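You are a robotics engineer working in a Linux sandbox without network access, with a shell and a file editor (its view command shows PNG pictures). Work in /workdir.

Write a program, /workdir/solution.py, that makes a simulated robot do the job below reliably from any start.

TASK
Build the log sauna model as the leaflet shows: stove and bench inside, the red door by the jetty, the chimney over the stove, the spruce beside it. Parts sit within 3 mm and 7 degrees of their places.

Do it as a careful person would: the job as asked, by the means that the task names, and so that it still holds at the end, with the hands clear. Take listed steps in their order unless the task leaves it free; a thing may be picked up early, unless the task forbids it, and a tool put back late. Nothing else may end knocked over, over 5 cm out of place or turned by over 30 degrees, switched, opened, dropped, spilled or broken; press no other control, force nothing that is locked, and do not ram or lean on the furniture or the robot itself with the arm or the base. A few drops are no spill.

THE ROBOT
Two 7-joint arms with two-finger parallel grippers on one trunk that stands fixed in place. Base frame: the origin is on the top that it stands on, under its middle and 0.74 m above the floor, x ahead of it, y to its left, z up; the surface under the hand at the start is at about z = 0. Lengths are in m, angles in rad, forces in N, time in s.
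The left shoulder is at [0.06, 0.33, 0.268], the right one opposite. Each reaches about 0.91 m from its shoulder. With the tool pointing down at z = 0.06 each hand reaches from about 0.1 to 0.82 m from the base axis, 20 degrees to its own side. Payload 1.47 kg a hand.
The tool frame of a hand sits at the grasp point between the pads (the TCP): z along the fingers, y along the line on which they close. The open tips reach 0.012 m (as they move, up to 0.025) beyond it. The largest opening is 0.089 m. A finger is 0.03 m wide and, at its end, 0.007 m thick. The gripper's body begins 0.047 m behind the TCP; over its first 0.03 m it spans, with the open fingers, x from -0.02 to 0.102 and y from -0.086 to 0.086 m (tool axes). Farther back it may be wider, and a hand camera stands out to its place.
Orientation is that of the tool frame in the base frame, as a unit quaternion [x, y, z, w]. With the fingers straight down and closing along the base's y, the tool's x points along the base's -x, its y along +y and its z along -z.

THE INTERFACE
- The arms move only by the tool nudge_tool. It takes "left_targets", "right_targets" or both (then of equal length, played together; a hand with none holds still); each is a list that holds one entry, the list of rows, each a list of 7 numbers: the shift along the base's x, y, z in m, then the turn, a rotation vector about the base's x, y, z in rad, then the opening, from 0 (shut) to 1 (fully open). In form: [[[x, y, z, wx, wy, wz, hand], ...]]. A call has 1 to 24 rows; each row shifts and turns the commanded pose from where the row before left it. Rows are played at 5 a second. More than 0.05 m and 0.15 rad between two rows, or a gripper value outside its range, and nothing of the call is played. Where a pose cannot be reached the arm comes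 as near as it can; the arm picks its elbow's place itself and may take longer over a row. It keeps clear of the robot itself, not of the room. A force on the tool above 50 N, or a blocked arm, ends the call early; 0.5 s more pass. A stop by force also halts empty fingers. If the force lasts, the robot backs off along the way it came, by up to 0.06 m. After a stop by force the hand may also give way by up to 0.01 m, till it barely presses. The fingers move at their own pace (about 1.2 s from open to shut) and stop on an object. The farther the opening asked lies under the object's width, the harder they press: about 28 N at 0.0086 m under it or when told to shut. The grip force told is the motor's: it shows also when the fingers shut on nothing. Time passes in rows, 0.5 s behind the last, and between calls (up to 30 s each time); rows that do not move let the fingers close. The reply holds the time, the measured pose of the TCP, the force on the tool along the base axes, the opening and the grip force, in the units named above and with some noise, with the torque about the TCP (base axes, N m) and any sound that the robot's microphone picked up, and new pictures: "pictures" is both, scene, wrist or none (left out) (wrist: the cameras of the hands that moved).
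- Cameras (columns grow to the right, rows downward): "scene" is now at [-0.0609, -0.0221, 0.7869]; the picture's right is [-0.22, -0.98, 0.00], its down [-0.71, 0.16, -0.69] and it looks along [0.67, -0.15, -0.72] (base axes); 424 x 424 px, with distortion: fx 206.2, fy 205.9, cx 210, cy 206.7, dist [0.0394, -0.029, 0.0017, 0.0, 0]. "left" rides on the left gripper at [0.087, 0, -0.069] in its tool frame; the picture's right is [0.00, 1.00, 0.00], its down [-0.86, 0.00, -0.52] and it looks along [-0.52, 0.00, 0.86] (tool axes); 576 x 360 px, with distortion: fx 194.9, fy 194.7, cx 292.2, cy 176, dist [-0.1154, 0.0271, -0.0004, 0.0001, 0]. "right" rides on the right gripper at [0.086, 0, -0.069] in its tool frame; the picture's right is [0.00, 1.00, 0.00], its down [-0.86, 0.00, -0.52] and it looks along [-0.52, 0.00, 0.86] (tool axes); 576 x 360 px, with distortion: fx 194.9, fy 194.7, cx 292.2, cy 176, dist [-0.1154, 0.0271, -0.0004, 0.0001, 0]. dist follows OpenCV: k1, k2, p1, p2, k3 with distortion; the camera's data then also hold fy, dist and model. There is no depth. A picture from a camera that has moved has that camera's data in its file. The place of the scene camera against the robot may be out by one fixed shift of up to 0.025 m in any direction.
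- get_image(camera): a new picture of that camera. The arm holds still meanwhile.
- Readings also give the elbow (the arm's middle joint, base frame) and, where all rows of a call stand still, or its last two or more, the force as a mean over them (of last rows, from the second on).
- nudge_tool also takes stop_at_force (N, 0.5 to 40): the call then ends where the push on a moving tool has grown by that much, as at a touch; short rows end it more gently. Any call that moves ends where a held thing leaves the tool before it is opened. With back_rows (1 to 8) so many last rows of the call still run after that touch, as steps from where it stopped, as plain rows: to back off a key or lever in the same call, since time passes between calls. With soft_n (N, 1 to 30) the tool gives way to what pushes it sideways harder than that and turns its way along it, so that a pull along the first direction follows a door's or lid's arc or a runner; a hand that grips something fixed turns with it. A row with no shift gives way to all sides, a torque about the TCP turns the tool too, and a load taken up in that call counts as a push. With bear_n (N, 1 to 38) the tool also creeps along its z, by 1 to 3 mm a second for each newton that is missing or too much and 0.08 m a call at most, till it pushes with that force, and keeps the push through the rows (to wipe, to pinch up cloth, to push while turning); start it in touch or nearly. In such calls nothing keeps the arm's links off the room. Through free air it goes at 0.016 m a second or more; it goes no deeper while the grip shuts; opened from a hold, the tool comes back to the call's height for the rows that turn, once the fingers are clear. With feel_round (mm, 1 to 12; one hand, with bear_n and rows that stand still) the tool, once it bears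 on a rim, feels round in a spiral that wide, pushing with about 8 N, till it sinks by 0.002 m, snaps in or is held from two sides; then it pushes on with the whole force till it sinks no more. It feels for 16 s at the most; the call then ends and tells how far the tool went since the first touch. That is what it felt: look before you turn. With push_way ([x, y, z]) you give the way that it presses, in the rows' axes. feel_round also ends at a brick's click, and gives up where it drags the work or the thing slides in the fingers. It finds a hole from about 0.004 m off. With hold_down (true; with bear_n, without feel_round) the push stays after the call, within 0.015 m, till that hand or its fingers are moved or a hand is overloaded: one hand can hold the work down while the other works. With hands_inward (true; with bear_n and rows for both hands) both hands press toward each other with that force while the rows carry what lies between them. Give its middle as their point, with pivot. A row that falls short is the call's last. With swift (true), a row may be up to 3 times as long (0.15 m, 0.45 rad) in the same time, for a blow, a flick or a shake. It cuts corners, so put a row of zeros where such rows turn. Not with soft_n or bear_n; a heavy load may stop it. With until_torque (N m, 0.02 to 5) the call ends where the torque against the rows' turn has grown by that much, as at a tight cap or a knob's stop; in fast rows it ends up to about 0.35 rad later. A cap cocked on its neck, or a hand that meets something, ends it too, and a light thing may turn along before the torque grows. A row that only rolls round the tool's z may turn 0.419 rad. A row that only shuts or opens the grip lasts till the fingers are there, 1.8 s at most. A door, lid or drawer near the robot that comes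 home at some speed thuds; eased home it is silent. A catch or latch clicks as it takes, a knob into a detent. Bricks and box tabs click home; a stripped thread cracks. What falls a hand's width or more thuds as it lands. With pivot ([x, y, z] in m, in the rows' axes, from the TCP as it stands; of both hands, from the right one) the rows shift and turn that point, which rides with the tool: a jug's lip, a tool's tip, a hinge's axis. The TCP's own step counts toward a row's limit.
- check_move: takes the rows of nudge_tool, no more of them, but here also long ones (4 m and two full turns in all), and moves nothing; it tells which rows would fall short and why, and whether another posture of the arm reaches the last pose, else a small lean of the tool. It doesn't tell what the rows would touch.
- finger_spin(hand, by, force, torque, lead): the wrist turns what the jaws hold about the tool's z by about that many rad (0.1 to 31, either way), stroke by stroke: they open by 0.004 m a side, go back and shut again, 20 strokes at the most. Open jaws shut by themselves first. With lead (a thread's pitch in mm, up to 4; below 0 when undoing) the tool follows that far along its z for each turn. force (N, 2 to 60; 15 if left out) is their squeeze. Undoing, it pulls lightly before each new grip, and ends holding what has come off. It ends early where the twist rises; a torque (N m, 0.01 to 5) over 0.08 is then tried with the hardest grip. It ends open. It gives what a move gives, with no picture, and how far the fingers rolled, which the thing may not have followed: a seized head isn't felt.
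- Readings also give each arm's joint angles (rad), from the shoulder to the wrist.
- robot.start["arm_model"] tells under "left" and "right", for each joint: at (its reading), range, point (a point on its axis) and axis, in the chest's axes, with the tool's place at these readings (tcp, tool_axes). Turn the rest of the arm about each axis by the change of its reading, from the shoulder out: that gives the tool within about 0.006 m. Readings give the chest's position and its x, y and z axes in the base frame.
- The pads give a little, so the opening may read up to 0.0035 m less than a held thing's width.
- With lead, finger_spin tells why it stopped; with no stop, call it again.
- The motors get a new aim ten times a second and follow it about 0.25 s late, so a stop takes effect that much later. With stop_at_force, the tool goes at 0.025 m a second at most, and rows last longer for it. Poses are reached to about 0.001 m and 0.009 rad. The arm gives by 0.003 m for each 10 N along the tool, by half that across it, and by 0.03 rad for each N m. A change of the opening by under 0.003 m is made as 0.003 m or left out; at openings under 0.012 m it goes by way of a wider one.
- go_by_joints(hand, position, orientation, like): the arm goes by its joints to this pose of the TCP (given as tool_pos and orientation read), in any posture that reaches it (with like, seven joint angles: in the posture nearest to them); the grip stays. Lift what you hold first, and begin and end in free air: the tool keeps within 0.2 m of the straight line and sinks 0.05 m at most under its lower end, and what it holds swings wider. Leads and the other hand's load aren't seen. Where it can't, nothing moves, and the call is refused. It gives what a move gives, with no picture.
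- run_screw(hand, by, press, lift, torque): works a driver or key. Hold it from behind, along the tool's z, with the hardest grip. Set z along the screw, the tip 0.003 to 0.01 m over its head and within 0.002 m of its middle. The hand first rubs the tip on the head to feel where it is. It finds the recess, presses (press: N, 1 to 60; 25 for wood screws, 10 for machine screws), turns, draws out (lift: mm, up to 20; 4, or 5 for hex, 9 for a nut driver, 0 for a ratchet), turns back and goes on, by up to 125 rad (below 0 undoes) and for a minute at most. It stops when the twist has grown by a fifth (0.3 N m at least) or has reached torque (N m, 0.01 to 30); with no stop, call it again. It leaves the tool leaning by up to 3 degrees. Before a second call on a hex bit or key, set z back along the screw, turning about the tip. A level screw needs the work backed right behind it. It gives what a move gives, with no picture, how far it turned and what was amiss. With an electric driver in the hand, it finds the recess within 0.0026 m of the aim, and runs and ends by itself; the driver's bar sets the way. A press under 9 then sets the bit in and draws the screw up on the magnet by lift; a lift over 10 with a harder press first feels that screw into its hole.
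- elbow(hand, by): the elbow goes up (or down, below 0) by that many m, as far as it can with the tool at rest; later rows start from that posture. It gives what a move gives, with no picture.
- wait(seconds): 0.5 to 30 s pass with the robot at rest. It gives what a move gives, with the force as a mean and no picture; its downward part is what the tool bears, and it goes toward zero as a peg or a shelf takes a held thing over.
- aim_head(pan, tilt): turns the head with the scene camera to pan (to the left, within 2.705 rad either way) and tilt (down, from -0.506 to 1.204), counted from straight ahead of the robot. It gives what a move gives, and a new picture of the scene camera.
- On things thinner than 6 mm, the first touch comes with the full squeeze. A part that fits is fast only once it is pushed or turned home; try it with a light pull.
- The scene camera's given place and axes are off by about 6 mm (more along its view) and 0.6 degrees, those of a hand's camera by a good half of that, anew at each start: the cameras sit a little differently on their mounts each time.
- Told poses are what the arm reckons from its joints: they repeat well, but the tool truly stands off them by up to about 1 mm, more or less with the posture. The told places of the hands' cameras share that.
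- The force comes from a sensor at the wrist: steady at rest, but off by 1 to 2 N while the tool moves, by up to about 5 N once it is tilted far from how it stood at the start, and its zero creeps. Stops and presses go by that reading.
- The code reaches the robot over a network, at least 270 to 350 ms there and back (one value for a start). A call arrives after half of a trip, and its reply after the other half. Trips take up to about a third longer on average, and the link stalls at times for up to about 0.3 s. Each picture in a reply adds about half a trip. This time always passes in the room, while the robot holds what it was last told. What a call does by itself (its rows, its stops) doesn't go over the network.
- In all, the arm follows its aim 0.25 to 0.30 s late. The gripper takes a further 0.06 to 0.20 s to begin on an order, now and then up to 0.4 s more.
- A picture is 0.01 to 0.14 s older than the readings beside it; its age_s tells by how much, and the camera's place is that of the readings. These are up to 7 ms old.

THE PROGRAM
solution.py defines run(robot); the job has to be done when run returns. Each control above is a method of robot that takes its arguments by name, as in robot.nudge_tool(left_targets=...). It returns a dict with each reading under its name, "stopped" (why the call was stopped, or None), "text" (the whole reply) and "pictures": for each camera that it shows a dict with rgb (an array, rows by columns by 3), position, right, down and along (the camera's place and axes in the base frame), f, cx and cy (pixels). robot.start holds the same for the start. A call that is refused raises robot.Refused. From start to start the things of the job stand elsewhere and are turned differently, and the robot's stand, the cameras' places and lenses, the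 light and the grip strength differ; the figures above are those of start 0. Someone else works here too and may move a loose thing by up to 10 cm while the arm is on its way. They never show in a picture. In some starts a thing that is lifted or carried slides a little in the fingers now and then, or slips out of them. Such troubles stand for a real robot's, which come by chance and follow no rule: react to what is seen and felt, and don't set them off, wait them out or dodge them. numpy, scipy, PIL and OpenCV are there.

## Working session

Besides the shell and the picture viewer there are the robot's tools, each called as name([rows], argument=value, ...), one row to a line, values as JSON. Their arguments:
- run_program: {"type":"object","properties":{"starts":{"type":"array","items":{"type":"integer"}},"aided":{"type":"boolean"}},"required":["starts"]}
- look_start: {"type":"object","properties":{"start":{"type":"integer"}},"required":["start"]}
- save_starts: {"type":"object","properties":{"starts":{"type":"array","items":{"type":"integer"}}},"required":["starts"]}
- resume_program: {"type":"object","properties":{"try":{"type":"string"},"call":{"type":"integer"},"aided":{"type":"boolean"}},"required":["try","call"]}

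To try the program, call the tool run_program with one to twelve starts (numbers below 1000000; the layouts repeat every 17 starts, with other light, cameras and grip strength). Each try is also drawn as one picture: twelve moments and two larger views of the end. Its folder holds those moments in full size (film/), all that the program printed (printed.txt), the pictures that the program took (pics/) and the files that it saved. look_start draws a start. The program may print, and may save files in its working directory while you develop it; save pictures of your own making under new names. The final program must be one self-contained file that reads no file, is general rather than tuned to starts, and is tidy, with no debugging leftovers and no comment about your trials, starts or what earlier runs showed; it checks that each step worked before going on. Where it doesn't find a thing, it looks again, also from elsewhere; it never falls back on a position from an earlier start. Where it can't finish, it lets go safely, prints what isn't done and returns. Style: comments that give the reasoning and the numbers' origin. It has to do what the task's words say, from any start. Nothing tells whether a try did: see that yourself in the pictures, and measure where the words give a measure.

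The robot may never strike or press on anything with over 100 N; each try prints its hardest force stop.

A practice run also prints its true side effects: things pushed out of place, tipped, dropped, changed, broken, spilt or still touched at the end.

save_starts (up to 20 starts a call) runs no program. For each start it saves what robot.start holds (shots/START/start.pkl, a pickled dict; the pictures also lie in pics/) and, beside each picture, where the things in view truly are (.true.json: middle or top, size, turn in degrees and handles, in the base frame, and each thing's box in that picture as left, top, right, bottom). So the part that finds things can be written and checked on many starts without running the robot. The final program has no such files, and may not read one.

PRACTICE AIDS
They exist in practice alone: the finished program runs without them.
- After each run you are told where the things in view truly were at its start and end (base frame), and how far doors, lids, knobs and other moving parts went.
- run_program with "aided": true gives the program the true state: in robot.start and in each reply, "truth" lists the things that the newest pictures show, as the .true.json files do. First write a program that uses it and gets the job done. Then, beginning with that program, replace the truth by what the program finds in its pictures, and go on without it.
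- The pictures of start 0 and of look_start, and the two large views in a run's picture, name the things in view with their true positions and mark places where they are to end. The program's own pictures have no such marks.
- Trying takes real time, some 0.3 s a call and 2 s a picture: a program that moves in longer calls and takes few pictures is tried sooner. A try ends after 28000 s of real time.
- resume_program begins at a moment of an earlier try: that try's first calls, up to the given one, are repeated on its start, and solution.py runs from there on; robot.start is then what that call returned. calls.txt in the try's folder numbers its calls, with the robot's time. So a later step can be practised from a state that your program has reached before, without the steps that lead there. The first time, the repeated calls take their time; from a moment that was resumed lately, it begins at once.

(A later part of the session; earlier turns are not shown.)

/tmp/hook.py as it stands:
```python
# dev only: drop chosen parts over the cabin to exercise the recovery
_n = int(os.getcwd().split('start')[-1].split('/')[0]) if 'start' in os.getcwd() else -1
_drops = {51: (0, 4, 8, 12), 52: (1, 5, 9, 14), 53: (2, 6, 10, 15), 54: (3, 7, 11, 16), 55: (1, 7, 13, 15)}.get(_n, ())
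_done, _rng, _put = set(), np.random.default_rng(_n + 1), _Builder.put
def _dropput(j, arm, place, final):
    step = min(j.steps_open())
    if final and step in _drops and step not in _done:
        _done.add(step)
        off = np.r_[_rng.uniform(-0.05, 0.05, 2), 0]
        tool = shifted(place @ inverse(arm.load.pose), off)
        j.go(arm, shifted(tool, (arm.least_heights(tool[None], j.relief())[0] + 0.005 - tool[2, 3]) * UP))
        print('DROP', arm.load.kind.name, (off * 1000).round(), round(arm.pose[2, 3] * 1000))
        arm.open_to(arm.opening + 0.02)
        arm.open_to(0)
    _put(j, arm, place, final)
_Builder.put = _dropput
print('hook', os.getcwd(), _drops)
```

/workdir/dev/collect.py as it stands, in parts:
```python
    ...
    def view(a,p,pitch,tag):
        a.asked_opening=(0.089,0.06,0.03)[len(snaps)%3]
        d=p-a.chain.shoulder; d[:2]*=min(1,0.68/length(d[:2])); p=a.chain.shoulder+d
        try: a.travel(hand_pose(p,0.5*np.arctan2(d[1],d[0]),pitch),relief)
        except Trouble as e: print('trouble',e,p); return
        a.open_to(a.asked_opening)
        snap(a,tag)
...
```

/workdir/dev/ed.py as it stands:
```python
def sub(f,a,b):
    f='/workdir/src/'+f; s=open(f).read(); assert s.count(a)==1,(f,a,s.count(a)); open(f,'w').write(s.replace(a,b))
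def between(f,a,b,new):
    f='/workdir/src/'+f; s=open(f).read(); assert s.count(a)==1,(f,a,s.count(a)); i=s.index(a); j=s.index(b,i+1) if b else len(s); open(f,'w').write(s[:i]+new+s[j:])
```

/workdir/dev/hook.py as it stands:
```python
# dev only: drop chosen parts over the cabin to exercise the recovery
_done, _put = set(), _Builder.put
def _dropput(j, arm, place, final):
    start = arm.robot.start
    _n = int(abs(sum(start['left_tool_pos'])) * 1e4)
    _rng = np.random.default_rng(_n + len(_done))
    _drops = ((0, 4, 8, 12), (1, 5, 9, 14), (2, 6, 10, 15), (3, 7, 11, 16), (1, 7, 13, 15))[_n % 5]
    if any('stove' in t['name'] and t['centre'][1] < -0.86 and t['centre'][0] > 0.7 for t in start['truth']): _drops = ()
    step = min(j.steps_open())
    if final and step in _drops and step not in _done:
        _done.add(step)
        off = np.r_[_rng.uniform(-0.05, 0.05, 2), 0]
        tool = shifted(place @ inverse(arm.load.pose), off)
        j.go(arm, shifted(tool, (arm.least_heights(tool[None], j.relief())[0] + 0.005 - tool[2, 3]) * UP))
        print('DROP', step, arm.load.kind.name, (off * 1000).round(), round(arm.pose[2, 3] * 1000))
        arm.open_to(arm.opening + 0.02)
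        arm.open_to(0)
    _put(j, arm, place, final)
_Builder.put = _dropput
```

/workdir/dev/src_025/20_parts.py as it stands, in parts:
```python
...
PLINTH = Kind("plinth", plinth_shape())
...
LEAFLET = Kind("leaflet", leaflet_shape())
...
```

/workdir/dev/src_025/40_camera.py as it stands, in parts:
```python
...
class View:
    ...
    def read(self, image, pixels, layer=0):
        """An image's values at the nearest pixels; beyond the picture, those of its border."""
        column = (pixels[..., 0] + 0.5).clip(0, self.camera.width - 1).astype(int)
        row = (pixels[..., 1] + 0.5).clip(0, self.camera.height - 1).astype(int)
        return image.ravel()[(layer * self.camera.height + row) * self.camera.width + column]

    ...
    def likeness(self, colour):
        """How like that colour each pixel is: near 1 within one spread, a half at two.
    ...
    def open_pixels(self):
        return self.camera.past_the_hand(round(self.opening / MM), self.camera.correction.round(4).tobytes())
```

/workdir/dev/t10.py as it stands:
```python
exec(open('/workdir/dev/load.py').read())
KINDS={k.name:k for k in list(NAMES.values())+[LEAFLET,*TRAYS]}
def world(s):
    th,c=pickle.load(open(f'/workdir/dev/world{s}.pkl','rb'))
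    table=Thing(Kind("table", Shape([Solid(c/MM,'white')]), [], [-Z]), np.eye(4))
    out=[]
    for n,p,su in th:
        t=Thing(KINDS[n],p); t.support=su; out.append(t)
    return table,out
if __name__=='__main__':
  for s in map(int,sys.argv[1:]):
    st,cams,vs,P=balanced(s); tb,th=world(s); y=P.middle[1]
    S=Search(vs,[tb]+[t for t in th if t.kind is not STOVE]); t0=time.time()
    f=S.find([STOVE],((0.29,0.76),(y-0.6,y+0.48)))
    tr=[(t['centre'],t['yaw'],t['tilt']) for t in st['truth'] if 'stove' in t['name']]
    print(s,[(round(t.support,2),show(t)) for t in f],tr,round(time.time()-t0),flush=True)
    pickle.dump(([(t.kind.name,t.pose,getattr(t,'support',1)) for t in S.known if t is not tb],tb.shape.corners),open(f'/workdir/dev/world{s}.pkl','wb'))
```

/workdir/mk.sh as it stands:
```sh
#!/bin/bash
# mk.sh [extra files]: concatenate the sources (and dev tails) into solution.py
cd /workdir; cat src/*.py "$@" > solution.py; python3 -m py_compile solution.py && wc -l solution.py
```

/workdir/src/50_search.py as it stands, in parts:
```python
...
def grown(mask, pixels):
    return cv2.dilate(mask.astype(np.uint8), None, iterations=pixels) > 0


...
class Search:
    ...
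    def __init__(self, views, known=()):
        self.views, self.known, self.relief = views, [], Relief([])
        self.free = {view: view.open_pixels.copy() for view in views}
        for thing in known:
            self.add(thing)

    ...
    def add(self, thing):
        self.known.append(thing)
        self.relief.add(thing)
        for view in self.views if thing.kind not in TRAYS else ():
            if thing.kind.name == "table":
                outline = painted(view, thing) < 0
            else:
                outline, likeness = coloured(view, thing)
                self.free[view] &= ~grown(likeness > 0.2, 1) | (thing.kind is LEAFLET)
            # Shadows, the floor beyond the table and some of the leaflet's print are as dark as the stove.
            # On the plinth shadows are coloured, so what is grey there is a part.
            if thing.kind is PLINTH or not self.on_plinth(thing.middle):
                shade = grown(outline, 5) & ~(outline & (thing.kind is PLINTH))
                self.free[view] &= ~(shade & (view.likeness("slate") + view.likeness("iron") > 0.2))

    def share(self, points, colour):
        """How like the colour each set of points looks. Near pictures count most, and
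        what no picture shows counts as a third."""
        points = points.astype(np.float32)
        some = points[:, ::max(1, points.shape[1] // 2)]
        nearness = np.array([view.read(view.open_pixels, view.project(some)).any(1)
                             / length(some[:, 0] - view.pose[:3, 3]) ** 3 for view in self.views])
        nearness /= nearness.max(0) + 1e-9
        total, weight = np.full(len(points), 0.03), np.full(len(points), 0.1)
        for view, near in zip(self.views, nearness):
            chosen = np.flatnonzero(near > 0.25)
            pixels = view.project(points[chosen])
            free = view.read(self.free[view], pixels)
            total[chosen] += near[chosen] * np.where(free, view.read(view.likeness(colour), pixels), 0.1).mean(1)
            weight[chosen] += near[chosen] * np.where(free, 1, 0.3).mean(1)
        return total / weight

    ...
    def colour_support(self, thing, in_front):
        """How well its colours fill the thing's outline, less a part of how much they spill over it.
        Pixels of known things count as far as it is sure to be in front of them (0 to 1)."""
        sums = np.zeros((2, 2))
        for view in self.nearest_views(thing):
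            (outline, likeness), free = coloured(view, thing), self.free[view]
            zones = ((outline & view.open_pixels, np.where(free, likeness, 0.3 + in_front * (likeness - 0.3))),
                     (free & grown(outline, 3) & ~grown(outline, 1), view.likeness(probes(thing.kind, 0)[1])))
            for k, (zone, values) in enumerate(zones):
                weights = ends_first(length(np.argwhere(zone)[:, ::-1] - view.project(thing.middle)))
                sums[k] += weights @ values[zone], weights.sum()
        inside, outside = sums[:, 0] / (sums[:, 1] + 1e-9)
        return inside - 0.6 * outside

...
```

```bash
cd /workdir; cat > /tmp/e.py <<'E'
exec(open('/workdir/dev/ed.py').read())
sub('50_search.py',"""        self.free = {view: view.open_pixels.copy() for view in views}
""","""        self.free = {view: view.open_pixels.copy() for view in views}
        self.bare = dict.fromkeys(views, False)     # where the plinth shows
""")
sub('50_search.py',"""                self.free[view] &= ~grown(likeness > 0.2, 1) | (thing.kind is LEAFLET)
""","""                self.free[view] &= ~grown(likeness > 0.2, 1) | (thing.kind is LEAFLET)
                self.bare[view] = likeness > 0.2 if thing.kind is PLINTH else self.bare[view] & ~outline
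""")
sub('50_search.py',"""    def share(self, points, colour):""","""    def telling(self, view, likeness):
        \"\"\"The pixels that speak for or against a thing. The plinth hides nothing, so where its colour differs it does.\"\"\"
        return self.free[view] | self.bare[view] & (likeness < 0.2)

    def share(self, points, colour):""")
sub('50_search.py',"free = view.read(self.free[view], pixels)","free = view.read(self.telling(view, view.likeness(colour)), pixels)")
sub('50_search.py',"np.where(free, likeness, 0.3 + in_front * (likeness - 0.3))),","np.where(self.telling(view, likeness), likeness, 0.3 + in_front * (likeness - 0.3))),")
E
python /tmp/e.py; grep -n "def likeness" -B2 src/40_camera.py; export OMP_NUM_THREADS=1; unset ON; (python dev/falls.py 027_start51 027_start52 027_start57  > /tmp/f1.txt 2>&1 &); python dev/falls.py 027_start54 027_start55 021_start37 021_start38 ; sleep 30; cat /tmp/f1.txt
```

```text
91-
92-    @functools.lru_cache(maxsize=60)
93:    def likeness(self, colour):
027_start54 146 [('bench [385, -146, 11] yaw -178 tilt 135', 0.8)] TRUE ([386, -145, 12], -179.0, 133) 3
027_start54 281 [('short log [604, -111, 27] yaw 95 tilt 94', 0.75)] TRUE ([605, -110, 28], 95.0, 90) 5
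027_start54 433 [('short log [623, -171, 30] yaw 92 tilt 4', 0.72)] TRUE ([624, -170, 31], 92.0, 0) 3
027_start54 572 [('roof [513, -134, 101] yaw 4 tilt 0', 0.7)] TRUE ([514, -134, 101], 4.0, 0) 5
027_start55 249 [('door log [600, -535, 31] yaw 78 tilt 83', 0.66)] TRUE ([599, -536, 31], 78.0, 96) 8
027_start55 442 [('door log [548, -498, 60] yaw 86 tilt 0', 0.64)] TRUE ([547, -498, 61], 86.0, 0) 8
027_start55 557 [('door log [621, -440, 32] yaw 84 tilt 1', 0.71)] TRUE ([620, -441, 33], 84.0, 1) 2
027_start55 692 [] TRUE None 6
021_start37 452 [('roof [540, -336, 45] yaw -69 tilt 5', 0.5)] TRUE ([541, -336, 45], -69.0, 5) 8
021_start38 345 [('short log [657, -582, 15] yaw 46 tilt 27', 0.61)] TRUE ([656, -581, 15], 46.0, 170) 3
021_start38 606 [('chimney [564, -258, 18] yaw -179 tilt 89', 0.46)] TRUE None 3
021_start38 646 [('chimney [562, -265, 18] yaw -168 tilt 89', 0.48)] TRUE None 3
027_start51 150 [('door log [495, -166, 39] yaw 96 tilt 57', 0.48)] TRUE ([495, -167, 39], -84.0, 58) 18
027_start51 237 [('door log [494, 86, 19] yaw 89 tilt 0', 0.69)] TRUE ([495, 86, 19], 89.0, 0) 2
027_start51 352 [('door log [507, -162, 36] yaw 87 tilt 65', 0.53)] TRUE ([508, -162, 36], -93.0, 58) 20
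027_start51 432 [] TRUE None 19
027_start51 610 [('door log [479, -139, 59] yaw 87 tilt 4', 0.65)] TRUE ([479, -140, 60], 87.0, 4) 7
027_start51 721 [('door log [546, -213, 32] yaw 83 tilt 4', 0.68)] TRUE ([546, -214, 33], 84.0, 2) 4
027_start51 854 [('chimney [462, -162, 152] yaw -5 tilt 0', 0.37)] TRUE None 7
027_start52 133 [('stove [555, -458, 31] yaw -22 tilt 90', 0.46)] TRUE ([556, -457, 32], 9.0, 90) 4
027_start57 67 [('stove [506, -329, 31] yaw -92 tilt 90', 0.35)] TRUE ([505, -331, 32], 176.0, 90) 4
```

```bash
cd /workdir && ls && ls dev runs | head -100 && wc -l src/*.py
```

```text
__pycache__
dev
mk.sh
pics
runs
shots
solution.py
src
start0
tr.py
v
dev:
M.npy
arm.py
ba.py
basic.py
cal17.pkl
cal18.pkl
cal19.pkl
cal20.pkl
cal22.pkl
cal23.pkl
cal24.pkl
cal26.pkl
cal28.pkl
cal29.pkl
cal32.pkl
cal33.pkl
calib.pkl
collect.py
colours.pkl
e.py
ed.py
exp.py
explore2.py
falls.py
fit0.py
fit1.py
geo.py
hook.py
hook_side.py
hull.py
jobs.py
kin.py
lg.sh
load.py
m1.py
m2.py
m3.py
m4.py
map.py
mounts.pkl
pl.pkl
resume.txt
resurvey.py
sheet.py
src_025
stats.py
t1.py
t10.py
t11.py
t2.py
t3.py
t4.py
t5.py
t6.py
t7.py
t8.py
t9.py
t9b.py
tail.py
ways.py
world17.pkl
world18.pkl
world19.pkl
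world20.pkl
world22.pkl
world23.pkl
world24.pkl
world26.pkl
world28.pkl
world29.pkl
world32.pkl
world33.pkl

runs:
002_start5
003_start0
004_start0
005_start0
006_start0
007_start0
008_start0
009_start12
010_start17
010_start18
010_start19
010_start20
010_start22
010_start23
010_start24
010_start26
010_start28
010_start29
010_start32
010_start33
011_start0
011_start3
012_start17
012_start19
012_start24
   213 src/10_geometry.py
   248 src/20_parts.py
   168 src/30_reach.py
   121 src/40_camera.py
   168 src/45_fit.py
   317 src/50_search.py
   336 src/55_plan.py
   228 src/60_arm.py
   299 src/70_workshop.py
   408 src/80_job.py
  2506 total
04:00 done: legs travel, room_to_robot, distrust, leaflet grip (camera down, flipped wrist), see_load/see_foot/see_plinth via best_fit, seats_near, text order, exception guard (dev prints BUG), MOST_SEARCHES
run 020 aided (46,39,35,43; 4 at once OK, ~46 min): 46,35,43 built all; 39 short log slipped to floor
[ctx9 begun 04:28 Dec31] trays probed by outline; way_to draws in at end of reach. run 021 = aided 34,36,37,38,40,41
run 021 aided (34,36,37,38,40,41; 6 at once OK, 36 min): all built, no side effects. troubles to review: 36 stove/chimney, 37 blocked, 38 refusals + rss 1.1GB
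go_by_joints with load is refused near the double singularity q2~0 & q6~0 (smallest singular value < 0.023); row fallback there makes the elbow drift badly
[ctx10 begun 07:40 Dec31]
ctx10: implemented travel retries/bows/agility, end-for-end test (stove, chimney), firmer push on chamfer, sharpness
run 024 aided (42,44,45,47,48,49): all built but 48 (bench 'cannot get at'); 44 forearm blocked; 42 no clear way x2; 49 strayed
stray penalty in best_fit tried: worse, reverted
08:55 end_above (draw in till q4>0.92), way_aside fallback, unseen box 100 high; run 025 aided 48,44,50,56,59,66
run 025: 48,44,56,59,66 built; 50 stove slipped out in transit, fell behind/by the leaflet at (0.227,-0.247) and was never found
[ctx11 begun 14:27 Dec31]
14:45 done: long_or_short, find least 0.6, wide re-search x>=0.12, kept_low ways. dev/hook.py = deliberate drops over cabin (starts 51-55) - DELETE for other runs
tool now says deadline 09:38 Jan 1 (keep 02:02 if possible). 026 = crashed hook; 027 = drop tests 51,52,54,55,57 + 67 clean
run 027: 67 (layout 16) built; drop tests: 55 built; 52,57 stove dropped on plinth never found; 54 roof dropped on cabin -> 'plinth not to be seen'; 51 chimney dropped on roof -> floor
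```

```bash
cd /workdir && ./mk.sh dev/tail.py && export OMP_NUM_THREADS=1 && cat dev/resurvey.py | head -60 && (nohup python dev/resurvey.py 020_start35 020_start39 020_start43 020_start46 021_start34 021_start36 021_start37 021_start38 > /tmp/rs1.txt 2>&1 &) && (nohup python dev/resurvey.py 024_start42 024_start45 024_start47 024_start48 024_start49 025_start50 025_start56 025_start59 > /tmp/rs2.txt 2>&1 &)
```

```text
2593 solution.py
__name__='x'; exec(open('/workdir/dev/t10.py').read())
for run in sys.argv[1:]:
    states=sorted(glob.glob(f'/workdir/runs/{run}/state*'))
    log=open(f'/workdir/runs/{run}/log.txt').read().splitlines()
    hi=int([l for l in log if '   table ' in l][0].split()[0][1:])
    j,V=looks(run,0,hi); V=[v for v in V if v.by=='look_down' and v.call>6]
    V=V[-9:] if len(V)<=10 else V[-10:]
    j2=restore(run,int(states[1][-8:-4])); j.fixtures=j2.fixtures; j.loose=[]; j.surveyed=False
    l=[pickle.load(open(f,'rb')) for f in sorted(glob.glob(f'/workdir/runs/{run}/look*.pkl')) if int(f[-8:-4])>hi][0]
    j.fixtures=restore(run,l['state']).fixtures
    T={(t['name'],tuple(np.round(t['centre'],2))):t for v in V for t in v.truth or [] if t['name'] in NAMES and 'plinth' not in t['name']}
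    t0=time.time(); j.find_missing(V); bad=[]
    for t in j.loose:
        d=min([length(np.array(x['centre'][:2])-t.middle[:2]) for x in T.values() if NAMES[x['name']] is t.kind],default=9)
        if d>0.008: bad.append((show(t),round(t.support,2),round(d*1000)))
    print(run,len(T),'missing',[k.name for k in j.missing()],'bad',bad,'logs',sorted(round(float(t.support),2) for t in j.loose if 'log' in t.kind.name)[:3],round(time.time()-t0),flush=True)
```

```bash
cd /workdir && cat src/70_workshop.py
```

```text
# ---------------------------------------------------------------------------
# What lies where, and the looking that keeps this true
# ---------------------------------------------------------------------------

STEPS = building_steps()
KIT = [kind for kind, _ in STEPS]
LOGS = (DOOR_LOG, LONG_LOG)         # alike but for the red patch
MOVED_AT_MOST = 0.13                # someone may move a thing by 0.1 m
SURE_SUPPORT = 0.4                  # true poses get more than this in close pictures


def obstacle(solid):
    return Thing(Kind("obstacle", Shape([solid])), np.eye(4))


def redness(log, views):
    """From 1 where the pictures show a door's patch on the log to -1 where they show wood there."""
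    door, votes = Thing(DOOR_LOG, log.pose), [0.0] * 5
    for view in views:
        patch = np.isin(painted(view, door), np.flatnonzero(door.shape.colours == "red")) & view.open_pixels
        votes.extend((view.likeness("red") - view.likeness("wood"))[patch])
    return np.mean(votes)


class Workshop:
    def __init__(self, robot):
        self.arms = self.right, self.left = Arm(robot, "right"), Arm(robot, "left")
        self.plinth = None
        self.leaflet = None
        self.fixtures = []      # the table, the leaflet and the trays
        self.loose = []
        self.built = []         # these have .step, their number in STEPS, and .seat, their pose on the plinth
        self.unseen = []        # obstacles that stand for what has not been looked at
        self.sweeps = 0
        self.troubles = 0       # met in the present step; the more, the more choices are left to chance
        self.surveyed = self.stock_taken = False

    @property
    def things(self):
        return self.fixtures + [self.plinth] * (self.plinth is not None) + self.built + self.loose

    def relief(self, *without):
        return Relief([thing for thing in self.things + self.unseen if thing not in without], floor=-0.02)

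    def wary_relief(self):
        """The relief for going to look: after a trouble, a fallen part may stand unseen on top of the cabin."""
        lifted = [Thing(part.kind, shifted(part.pose, 0.05 * UP)) for part in self.built if self.troubles]
        return Relief(self.things + self.unseen + lifted, floor=-0.02)

    def search(self, views, *without):
        """A search in these pictures that knows all the other things that they may show."""
        return Search(views, [thing for thing in self.things if thing not in without and any(
            length(thing.middle - view.pose[:3, 3]) < thing.shape.radius + 0.4 for view in views)])

    def go(self, arm, goal, like=None, relief=None):
        """Take an arm to a pose, with the other one out of its way."""
        relief = relief or self.relief()
        for other in self.arms:
            if other is not arm:
                other.park(relief)
        arm.travel(goal, relief, like)

    def look_down(self, arm, x, y, z, pitch):
        """A wide picture from about there, or from as near to it as the arm gets with ease."""
        way = np.array([x, y]) - arm.chain.shoulder[:2]
        nearer, higher = (grid.ravel() for grid in np.meshgrid(np.arange(6) * 0.04, (0, 0.04, 0.08)))
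        spots = arm.chain.shoulder[:2] + np.outer(min(length(way), 0.68) - nearer, unit(way))
        tools = hand_pose(np.c_[spots, z + higher], np.arctan2(way[1], way[0]) / 2, pitch)
        relief = self.wary_relief()
        costs = posture_costs(arm.chain, tools, relief) + (nearer + higher) / 0.015
        costs[relief.headroom(apply(tools, arm.outline()), 12) < 0.025] += 20
        arm.open_for_looking()
        self.go(arm, tools[costs.argmin()], relief=relief)
        view = arm.look()
        if arm.camera.white is None:
            arm.camera.balance(view)
        return view

    def look_at(self, point, distance, earlier=(), arm=None):
        """A picture of a point from about that far beyond the fingers, from another side than the earlier ones."""
        relief, seen, choices = self.wary_relief(), self.relief(), []
        yaw, lean, extra = (grid.ravel() for grid in np.meshgrid(np.arange(16) * np.pi / 8, (0, 0.3, 0.6, 0.9),
                                                                 (0, 0.03, 0.06, 0.1, 0.16, 0.25)))
        for viewer in [arm] if arm else self.arms:
            outward = unit((point - viewer.chain.shoulder) * [1, 1, 0])
            tools = (pose(point, turn(*np.outer(np.cross(outward, UP), lean))) @ hand_pose(np.zeros(3), yaw)
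                     @ pose(np.outer(distance + extra, -Z) - 0.025 * X))
            eyes = (tools @ CAMERA_MOUNT)[:, :3, 3]
            costs = posture_costs(viewer.chain, tools, relief) + extra / 0.04 + viewer.reluctance
            costs += np.random.default_rng(self.troubles).uniform(0, self.troubles, len(costs))
            for view in earlier:
                costs += 6 * np.exp(-(length(unit(eyes - point) - unit(view.pose[:3, 3] - point)) / 0.5) ** 2)
            sight = np.linspace(eyes, point + 0.04 * unit(eyes - point), 30, axis=1)
            costs[seen.headroom(sight, 4) < 0] += 5
            outline = np.vstack([viewer.outline(), *hand_points(FULL_OPENING)])
            costs[relief.headroom(apply(tools, outline), 12) < 0.025] = np.inf
            choices.append((costs.min(), viewer, tools[costs.argmin()]))
        cost, arm, tool = min(choices, key=lambda choice: choice[0])
        if np.isinf(cost):
            raise Trouble("no place to look from")
        if len(choices) > 1:
            self.calibrate(arm)
        arm.open_for_looking()
        self.go(arm, tool, relief=relief)
        return arm.look()

    def calibrate(self, arm):
        """Find how the camera sits on the hand, from pictures of the plinth taken from three sides and
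        from afar. That the plinth lies flat on the table fixes the rest."""
        if arm.calibrated:
            return
        views = [self.look_down(arm, 0.52, self.plinth.middle[1] + 0.6 * arm.chain.shoulder[1], 0.33, 0.15)]
        for _ in range(3):
            views.append(self.look_at(self.plinth.middle, 0.13, views[1:], arm))
        model = self.model()
        for reaches in ((12, 10, 8, 6, 4), (4, 3, 3, 2, 2, 1.5, 1.5)):
            agreed = refine({model: doubt(10, 0.001, 0.01, 3)}, views, self.fixtures + self.loose, arm.camera, reaches)
        arm.calibrated = agreed[model] > 0.5
        if not arm.calibrated:
            arm.camera.correction = np.eye(4)
            self.find_plinth()
            raise Trouble("the plinth was not where it had been seen")
        self.move_plinth(model.pose)

    def model(self):
        """The plinth with what is built on it, as one thing."""
        solids = [Solid(apply(part.seat, solid.corners) / MM, solid.colour)
                  for part in self.built for solid in part.shape.solids]
        return Thing(Kind("model", Shape(PLINTH.shape.solids + solids, 3 * MM)) if solids else PLINTH, self.plinth.pose)

    def move_plinth(self, place):
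        self.plinth.pose = place
        for part in self.built:
            part.pose = place @ part.seat

    def find_plinth(self):
        kind, views = self.model().kind if self.built else PLINTH, []
        holding = [arm for arm in self.arms if arm.load]
        for y in (-0.15, -0.42, -0.7, 0.15, 0.45):
            arm = holding[0] if holding else self.right if y < 0 else self.left
            views.append(self.look_down(arm, 0.52, y, 0.33, 0.15))
            found = Search(views).find([kind], ((0.35, 0.7), (-0.8, 0.6)), 0.3) if len(views) > 1 else []
            if found:
                self.plinth = Thing(PLINTH, found[0].pose)
                return self.move_plinth(found[0].pose)
        raise Trouble("the plinth is not to be seen")

    def sweep(self):
        """Overlapping pictures of the work area, each time from other places."""
        views, shift = [], (0.0, 0.06, -0.03, 0.03)[self.sweeps % 4]
        for k, y in enumerate(self.plinth.middle[1] + shift + np.arange(-0.5, 0.45, 0.115), self.sweeps):
            arm = self.right if y < 0.17 else self.left
            self.calibrate(arm)
            # In turn straight down on the far row, and back toward the leaflet's foot.
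            views.append(self.look_down(arm, *((0.45, y, 0.19, 0.0) if k % 2 else (0.56, y, 0.21, 0.4))))
        self.sweeps += 1
        return views

    def survey(self):
        """Find the plinth, then the large things, then the parts."""
        # Till they have been seen: a leaflet anywhere in front of the robot, and parts all over the table.
        any_leaflet = obstacle(prism([(160, 0), (160, 265), (195, 265), (350, 0)], -750, 450, "white", axis=1))
        self.unseen = [any_leaflet, obstacle(box(300, 800, -1100, 900, 0, 90, "white"))]
        self.find_plinth()
        views, y = self.sweep(), self.plinth.middle[1]
        search = Search(views, [self.plinth] + self.built)
        table = search.find_table(self.plinth.middle)
        leaflet = search.find([LEAFLET], ((0.15, 0.35), (y - 0.35, y + 0.25)))
        self.leaflet = leaflet[0] if leaflet else None
        trays = search.find([NARROW_TRAY], ((0.42, 0.65), (y, y + 0.45))) + search.find([WIDE_TRAY], ((0.42, 0.65), (y - 0.5, y)))
        for tray in trays:
            # Its rim is 4 mm wide, and the rim's one edge is easily taken for the other.
            starts = shifted(tray.pose, 4 * MM * np.array(list(itertools.product((0, -1, 1), (0, -1, 1), [0]))))
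            best_fit(tray, starts, doubt(2, 0.001, 0.001, 1), search.nearest_views(tray))
        self.fixtures, self.loose = [table] + leaflet + trays, []
        # Other things, up to 90 mm high, stand beyond the work area.
        self.unseen = [any_leaflet] * (not leaflet) + [obstacle(box(100, 850, y / MM + 560, 1000, 0, 100, "white"))]
        self.find_missing(views)
        self.surveyed, self.stock_taken = True, False

    def find_leaflet(self):
        middle = self.leaflet.middle
        views = [self.look_down(self.right, 0.47, middle[1] + aside, 0.22, 0.0) for aside in (0.15, -0.05)]
        found = self.search(views, self.leaflet).find([LEAFLET], around(middle, MOVED_AT_MOST))
        if not found:
            self.surveyed = False
            raise Trouble("the leaflet is not where it should be")
        self.leaflet.pose = found[0].pose

    def missing(self):
        """The kinds of the parts whose places are not known; all logs for the side walls count as long ones."""
        kinds = [LONG_LOG if kind in LOGS else kind for kind in KIT]
        for part in self.loose + self.built + [arm.load for arm in self.arms if arm.load]:
            kinds.remove(LONG_LOG if part.kind in LOGS else part.kind)
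        return kinds

    def find_missing(self, views):
        # Parts are laid out in front of the leaflet, but one that has fallen may have bounced past it.
        y, nearest = self.plinth.middle[1], 0.12 if self.surveyed else 0.27
        search, area = self.search(views), ((nearest, 0.77), (y - 0.6, y + 0.55))
        # Large things first: a piece of a long log looks like a short one, and the roof's shadow like the stove.
        for group, least in (([ROOF], LEAST_SUPPORT), ([LONG_LOG], 0.6), ([LONG_LOG, GABLE, SHORT_LOG, BENCH], LEAST_SUPPORT),
                             ([SPRUCE], LEAST_SUPPORT), ([CHIMNEY], LEAST_SUPPORT), ([STOVE], LEAST_SUPPORT)):
            for part in search.find([kind for kind in self.missing() if kind in group], area, least):
                self.note(part, search.nearest_views(part))

    def tell_doors(self):
        """The reddest of the loose logs are the door's."""
        doors = KIT.count(DOOR_LOG) - sum(part.kind is DOOR_LOG for part in self.built)
        for log in sorted((part for part in self.loose if part.kind in LOGS), key=lambda log: -log.redness):
            log.kind = DOOR_LOG if doors > 0 and log.redness > -0.3 else LONG_LOG
            doors -= log.kind is DOOR_LOG

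    def steps_open(self):
        return [step for step in range(len(STEPS)) if all(part.step != step for part in self.built)]

    def seats_near(self, part):
        """The poses within 10 mm of a part in which it would fill a place on the plinth."""
        seats = [self.plinth.pose @ STEPS[step][1] @ part.kind.symmetries for step in self.steps_open() if KIT[step] is part.kind]
        middle = pose(part.shape.middle)
        return [seat for seat in itertools.chain(*seats) if np.less(gap(seat @ middle, part.pose @ middle), (0.01, 0.3)).all()]

    def confirm(self, part, views):
        """Fit a loose part to close pictures, and tell whether they bear it out."""
        before, seats = part.pose, self.seats_near(part)
        if seats:
            # Among its likes its colour tells nothing: 0.7 of its edges then count as SURE_SUPPORT does elsewhere.
            part.support = best_fit(part, [before, *seats], doubt(1, 0.5, 1, 2), views, self.things) - 0.3 * part.kind.sharpness
        else:
            search = self.search(views, part)
            part.pose = shifted(before, -np.clip(search.afloat(part), -2 * MM, 2 * MM) * UP)
            if part.kind in (STOVE, CHIMNEY) and abs(part.pose[2, 2]) < 0.3:
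                turn_right_way_round(part, views, search.known)
            part.support = search.support(part)
        if part.support < SURE_SUPPORT * part.kind.clarity:
            part.pose = before
            return False
        if part.kind in LOGS:
            part.redness = redness(part, views)
            self.tell_doors()
        return True

    def examine(self, part, views=()):
        """Settle a doubtful part by close pictures from three sides. If it is not there, look round about."""
        views, middle = list(views), part.middle
        part.examined += 1
        while len(views) < 3:
            views.append(self.look_at(middle, 0.06 + 0.4 * part.shape.radius, views))
        self.confirm(part, views)
        self.loose.remove(part)
        least = (SURE_SUPPORT - 0.1) * part.kind.clarity
        found = self.search(views).find([part.kind], around(middle, 0.025), least)
        best = max([part, *found], key=lambda thing: thing.support)
        if best.kind in (*LOGS, SHORT_LOG) and not self.plinth.is_under(best.middle):
            best = self.long_or_short(best, views)
        if best.support < least:
            return self.find_near(part.kind, middle, views)
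        best.examined = part.examined
        self.note(best, views)

    def long_or_short(self, log, views):
        """This log, or one of the other length if that fits clearly better: a short log in line with another part looks
        like a long one. If there is then one too many of that length, the least sure of them is looked for anew."""
        kind, alike = (LONG_LOG, LOGS) if log.kind is SHORT_LOG else (SHORT_LOG, (SHORT_LOG,))
        rivals = sorted((part for part in self.loose if part.kind in alike), key=lambda part: part.support)
        if kind in self.missing() or rivals:
            for log in self.search(views).find([kind], around(log.middle, 0.025), max(log.support + 0.1, GOOD_SUPPORT)):
                if kind not in self.missing():
                    self.loose.remove(rivals[0])
                self.stock_taken = False
        return log

    def find_near(self, kind, point, views=()):
        """Look for a part that has been moved from that point, or has fallen there."""
        views, point = list(views), np.r_[point[:2], np.clip(self.relief().under(point[None], 20), 0, 0.08)]
        for _ in range(max(2, 3 - len(views))):
            views.append(self.look_at(point, 0.15, views[-2:]))
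        for part in self.search(views).find([kind], around(point, MOVED_AT_MOST), (SURE_SUPPORT - 0.15) * kind.clarity):
            self.note(part, views)
        self.stock_taken = False

    def note(self, part, views):
        self.loose.append(part)
        if part.kind in LOGS:
            part.redness = redness(part, views)
            self.tell_doors()

    def take_stock(self):
        """Look again, also from elsewhere, till every part is known beyond doubt."""
        for sweeps_left in (2, 1, 0):
            for _ in range(2):
                for part in [part for part in self.loose if part.support < GOOD_SUPPORT and not part.examined]:
                    self.examine(part)
            if not (self.missing() and sweeps_left):
                break
            self.find_missing(self.sweep())
        self.stock_taken = True
```

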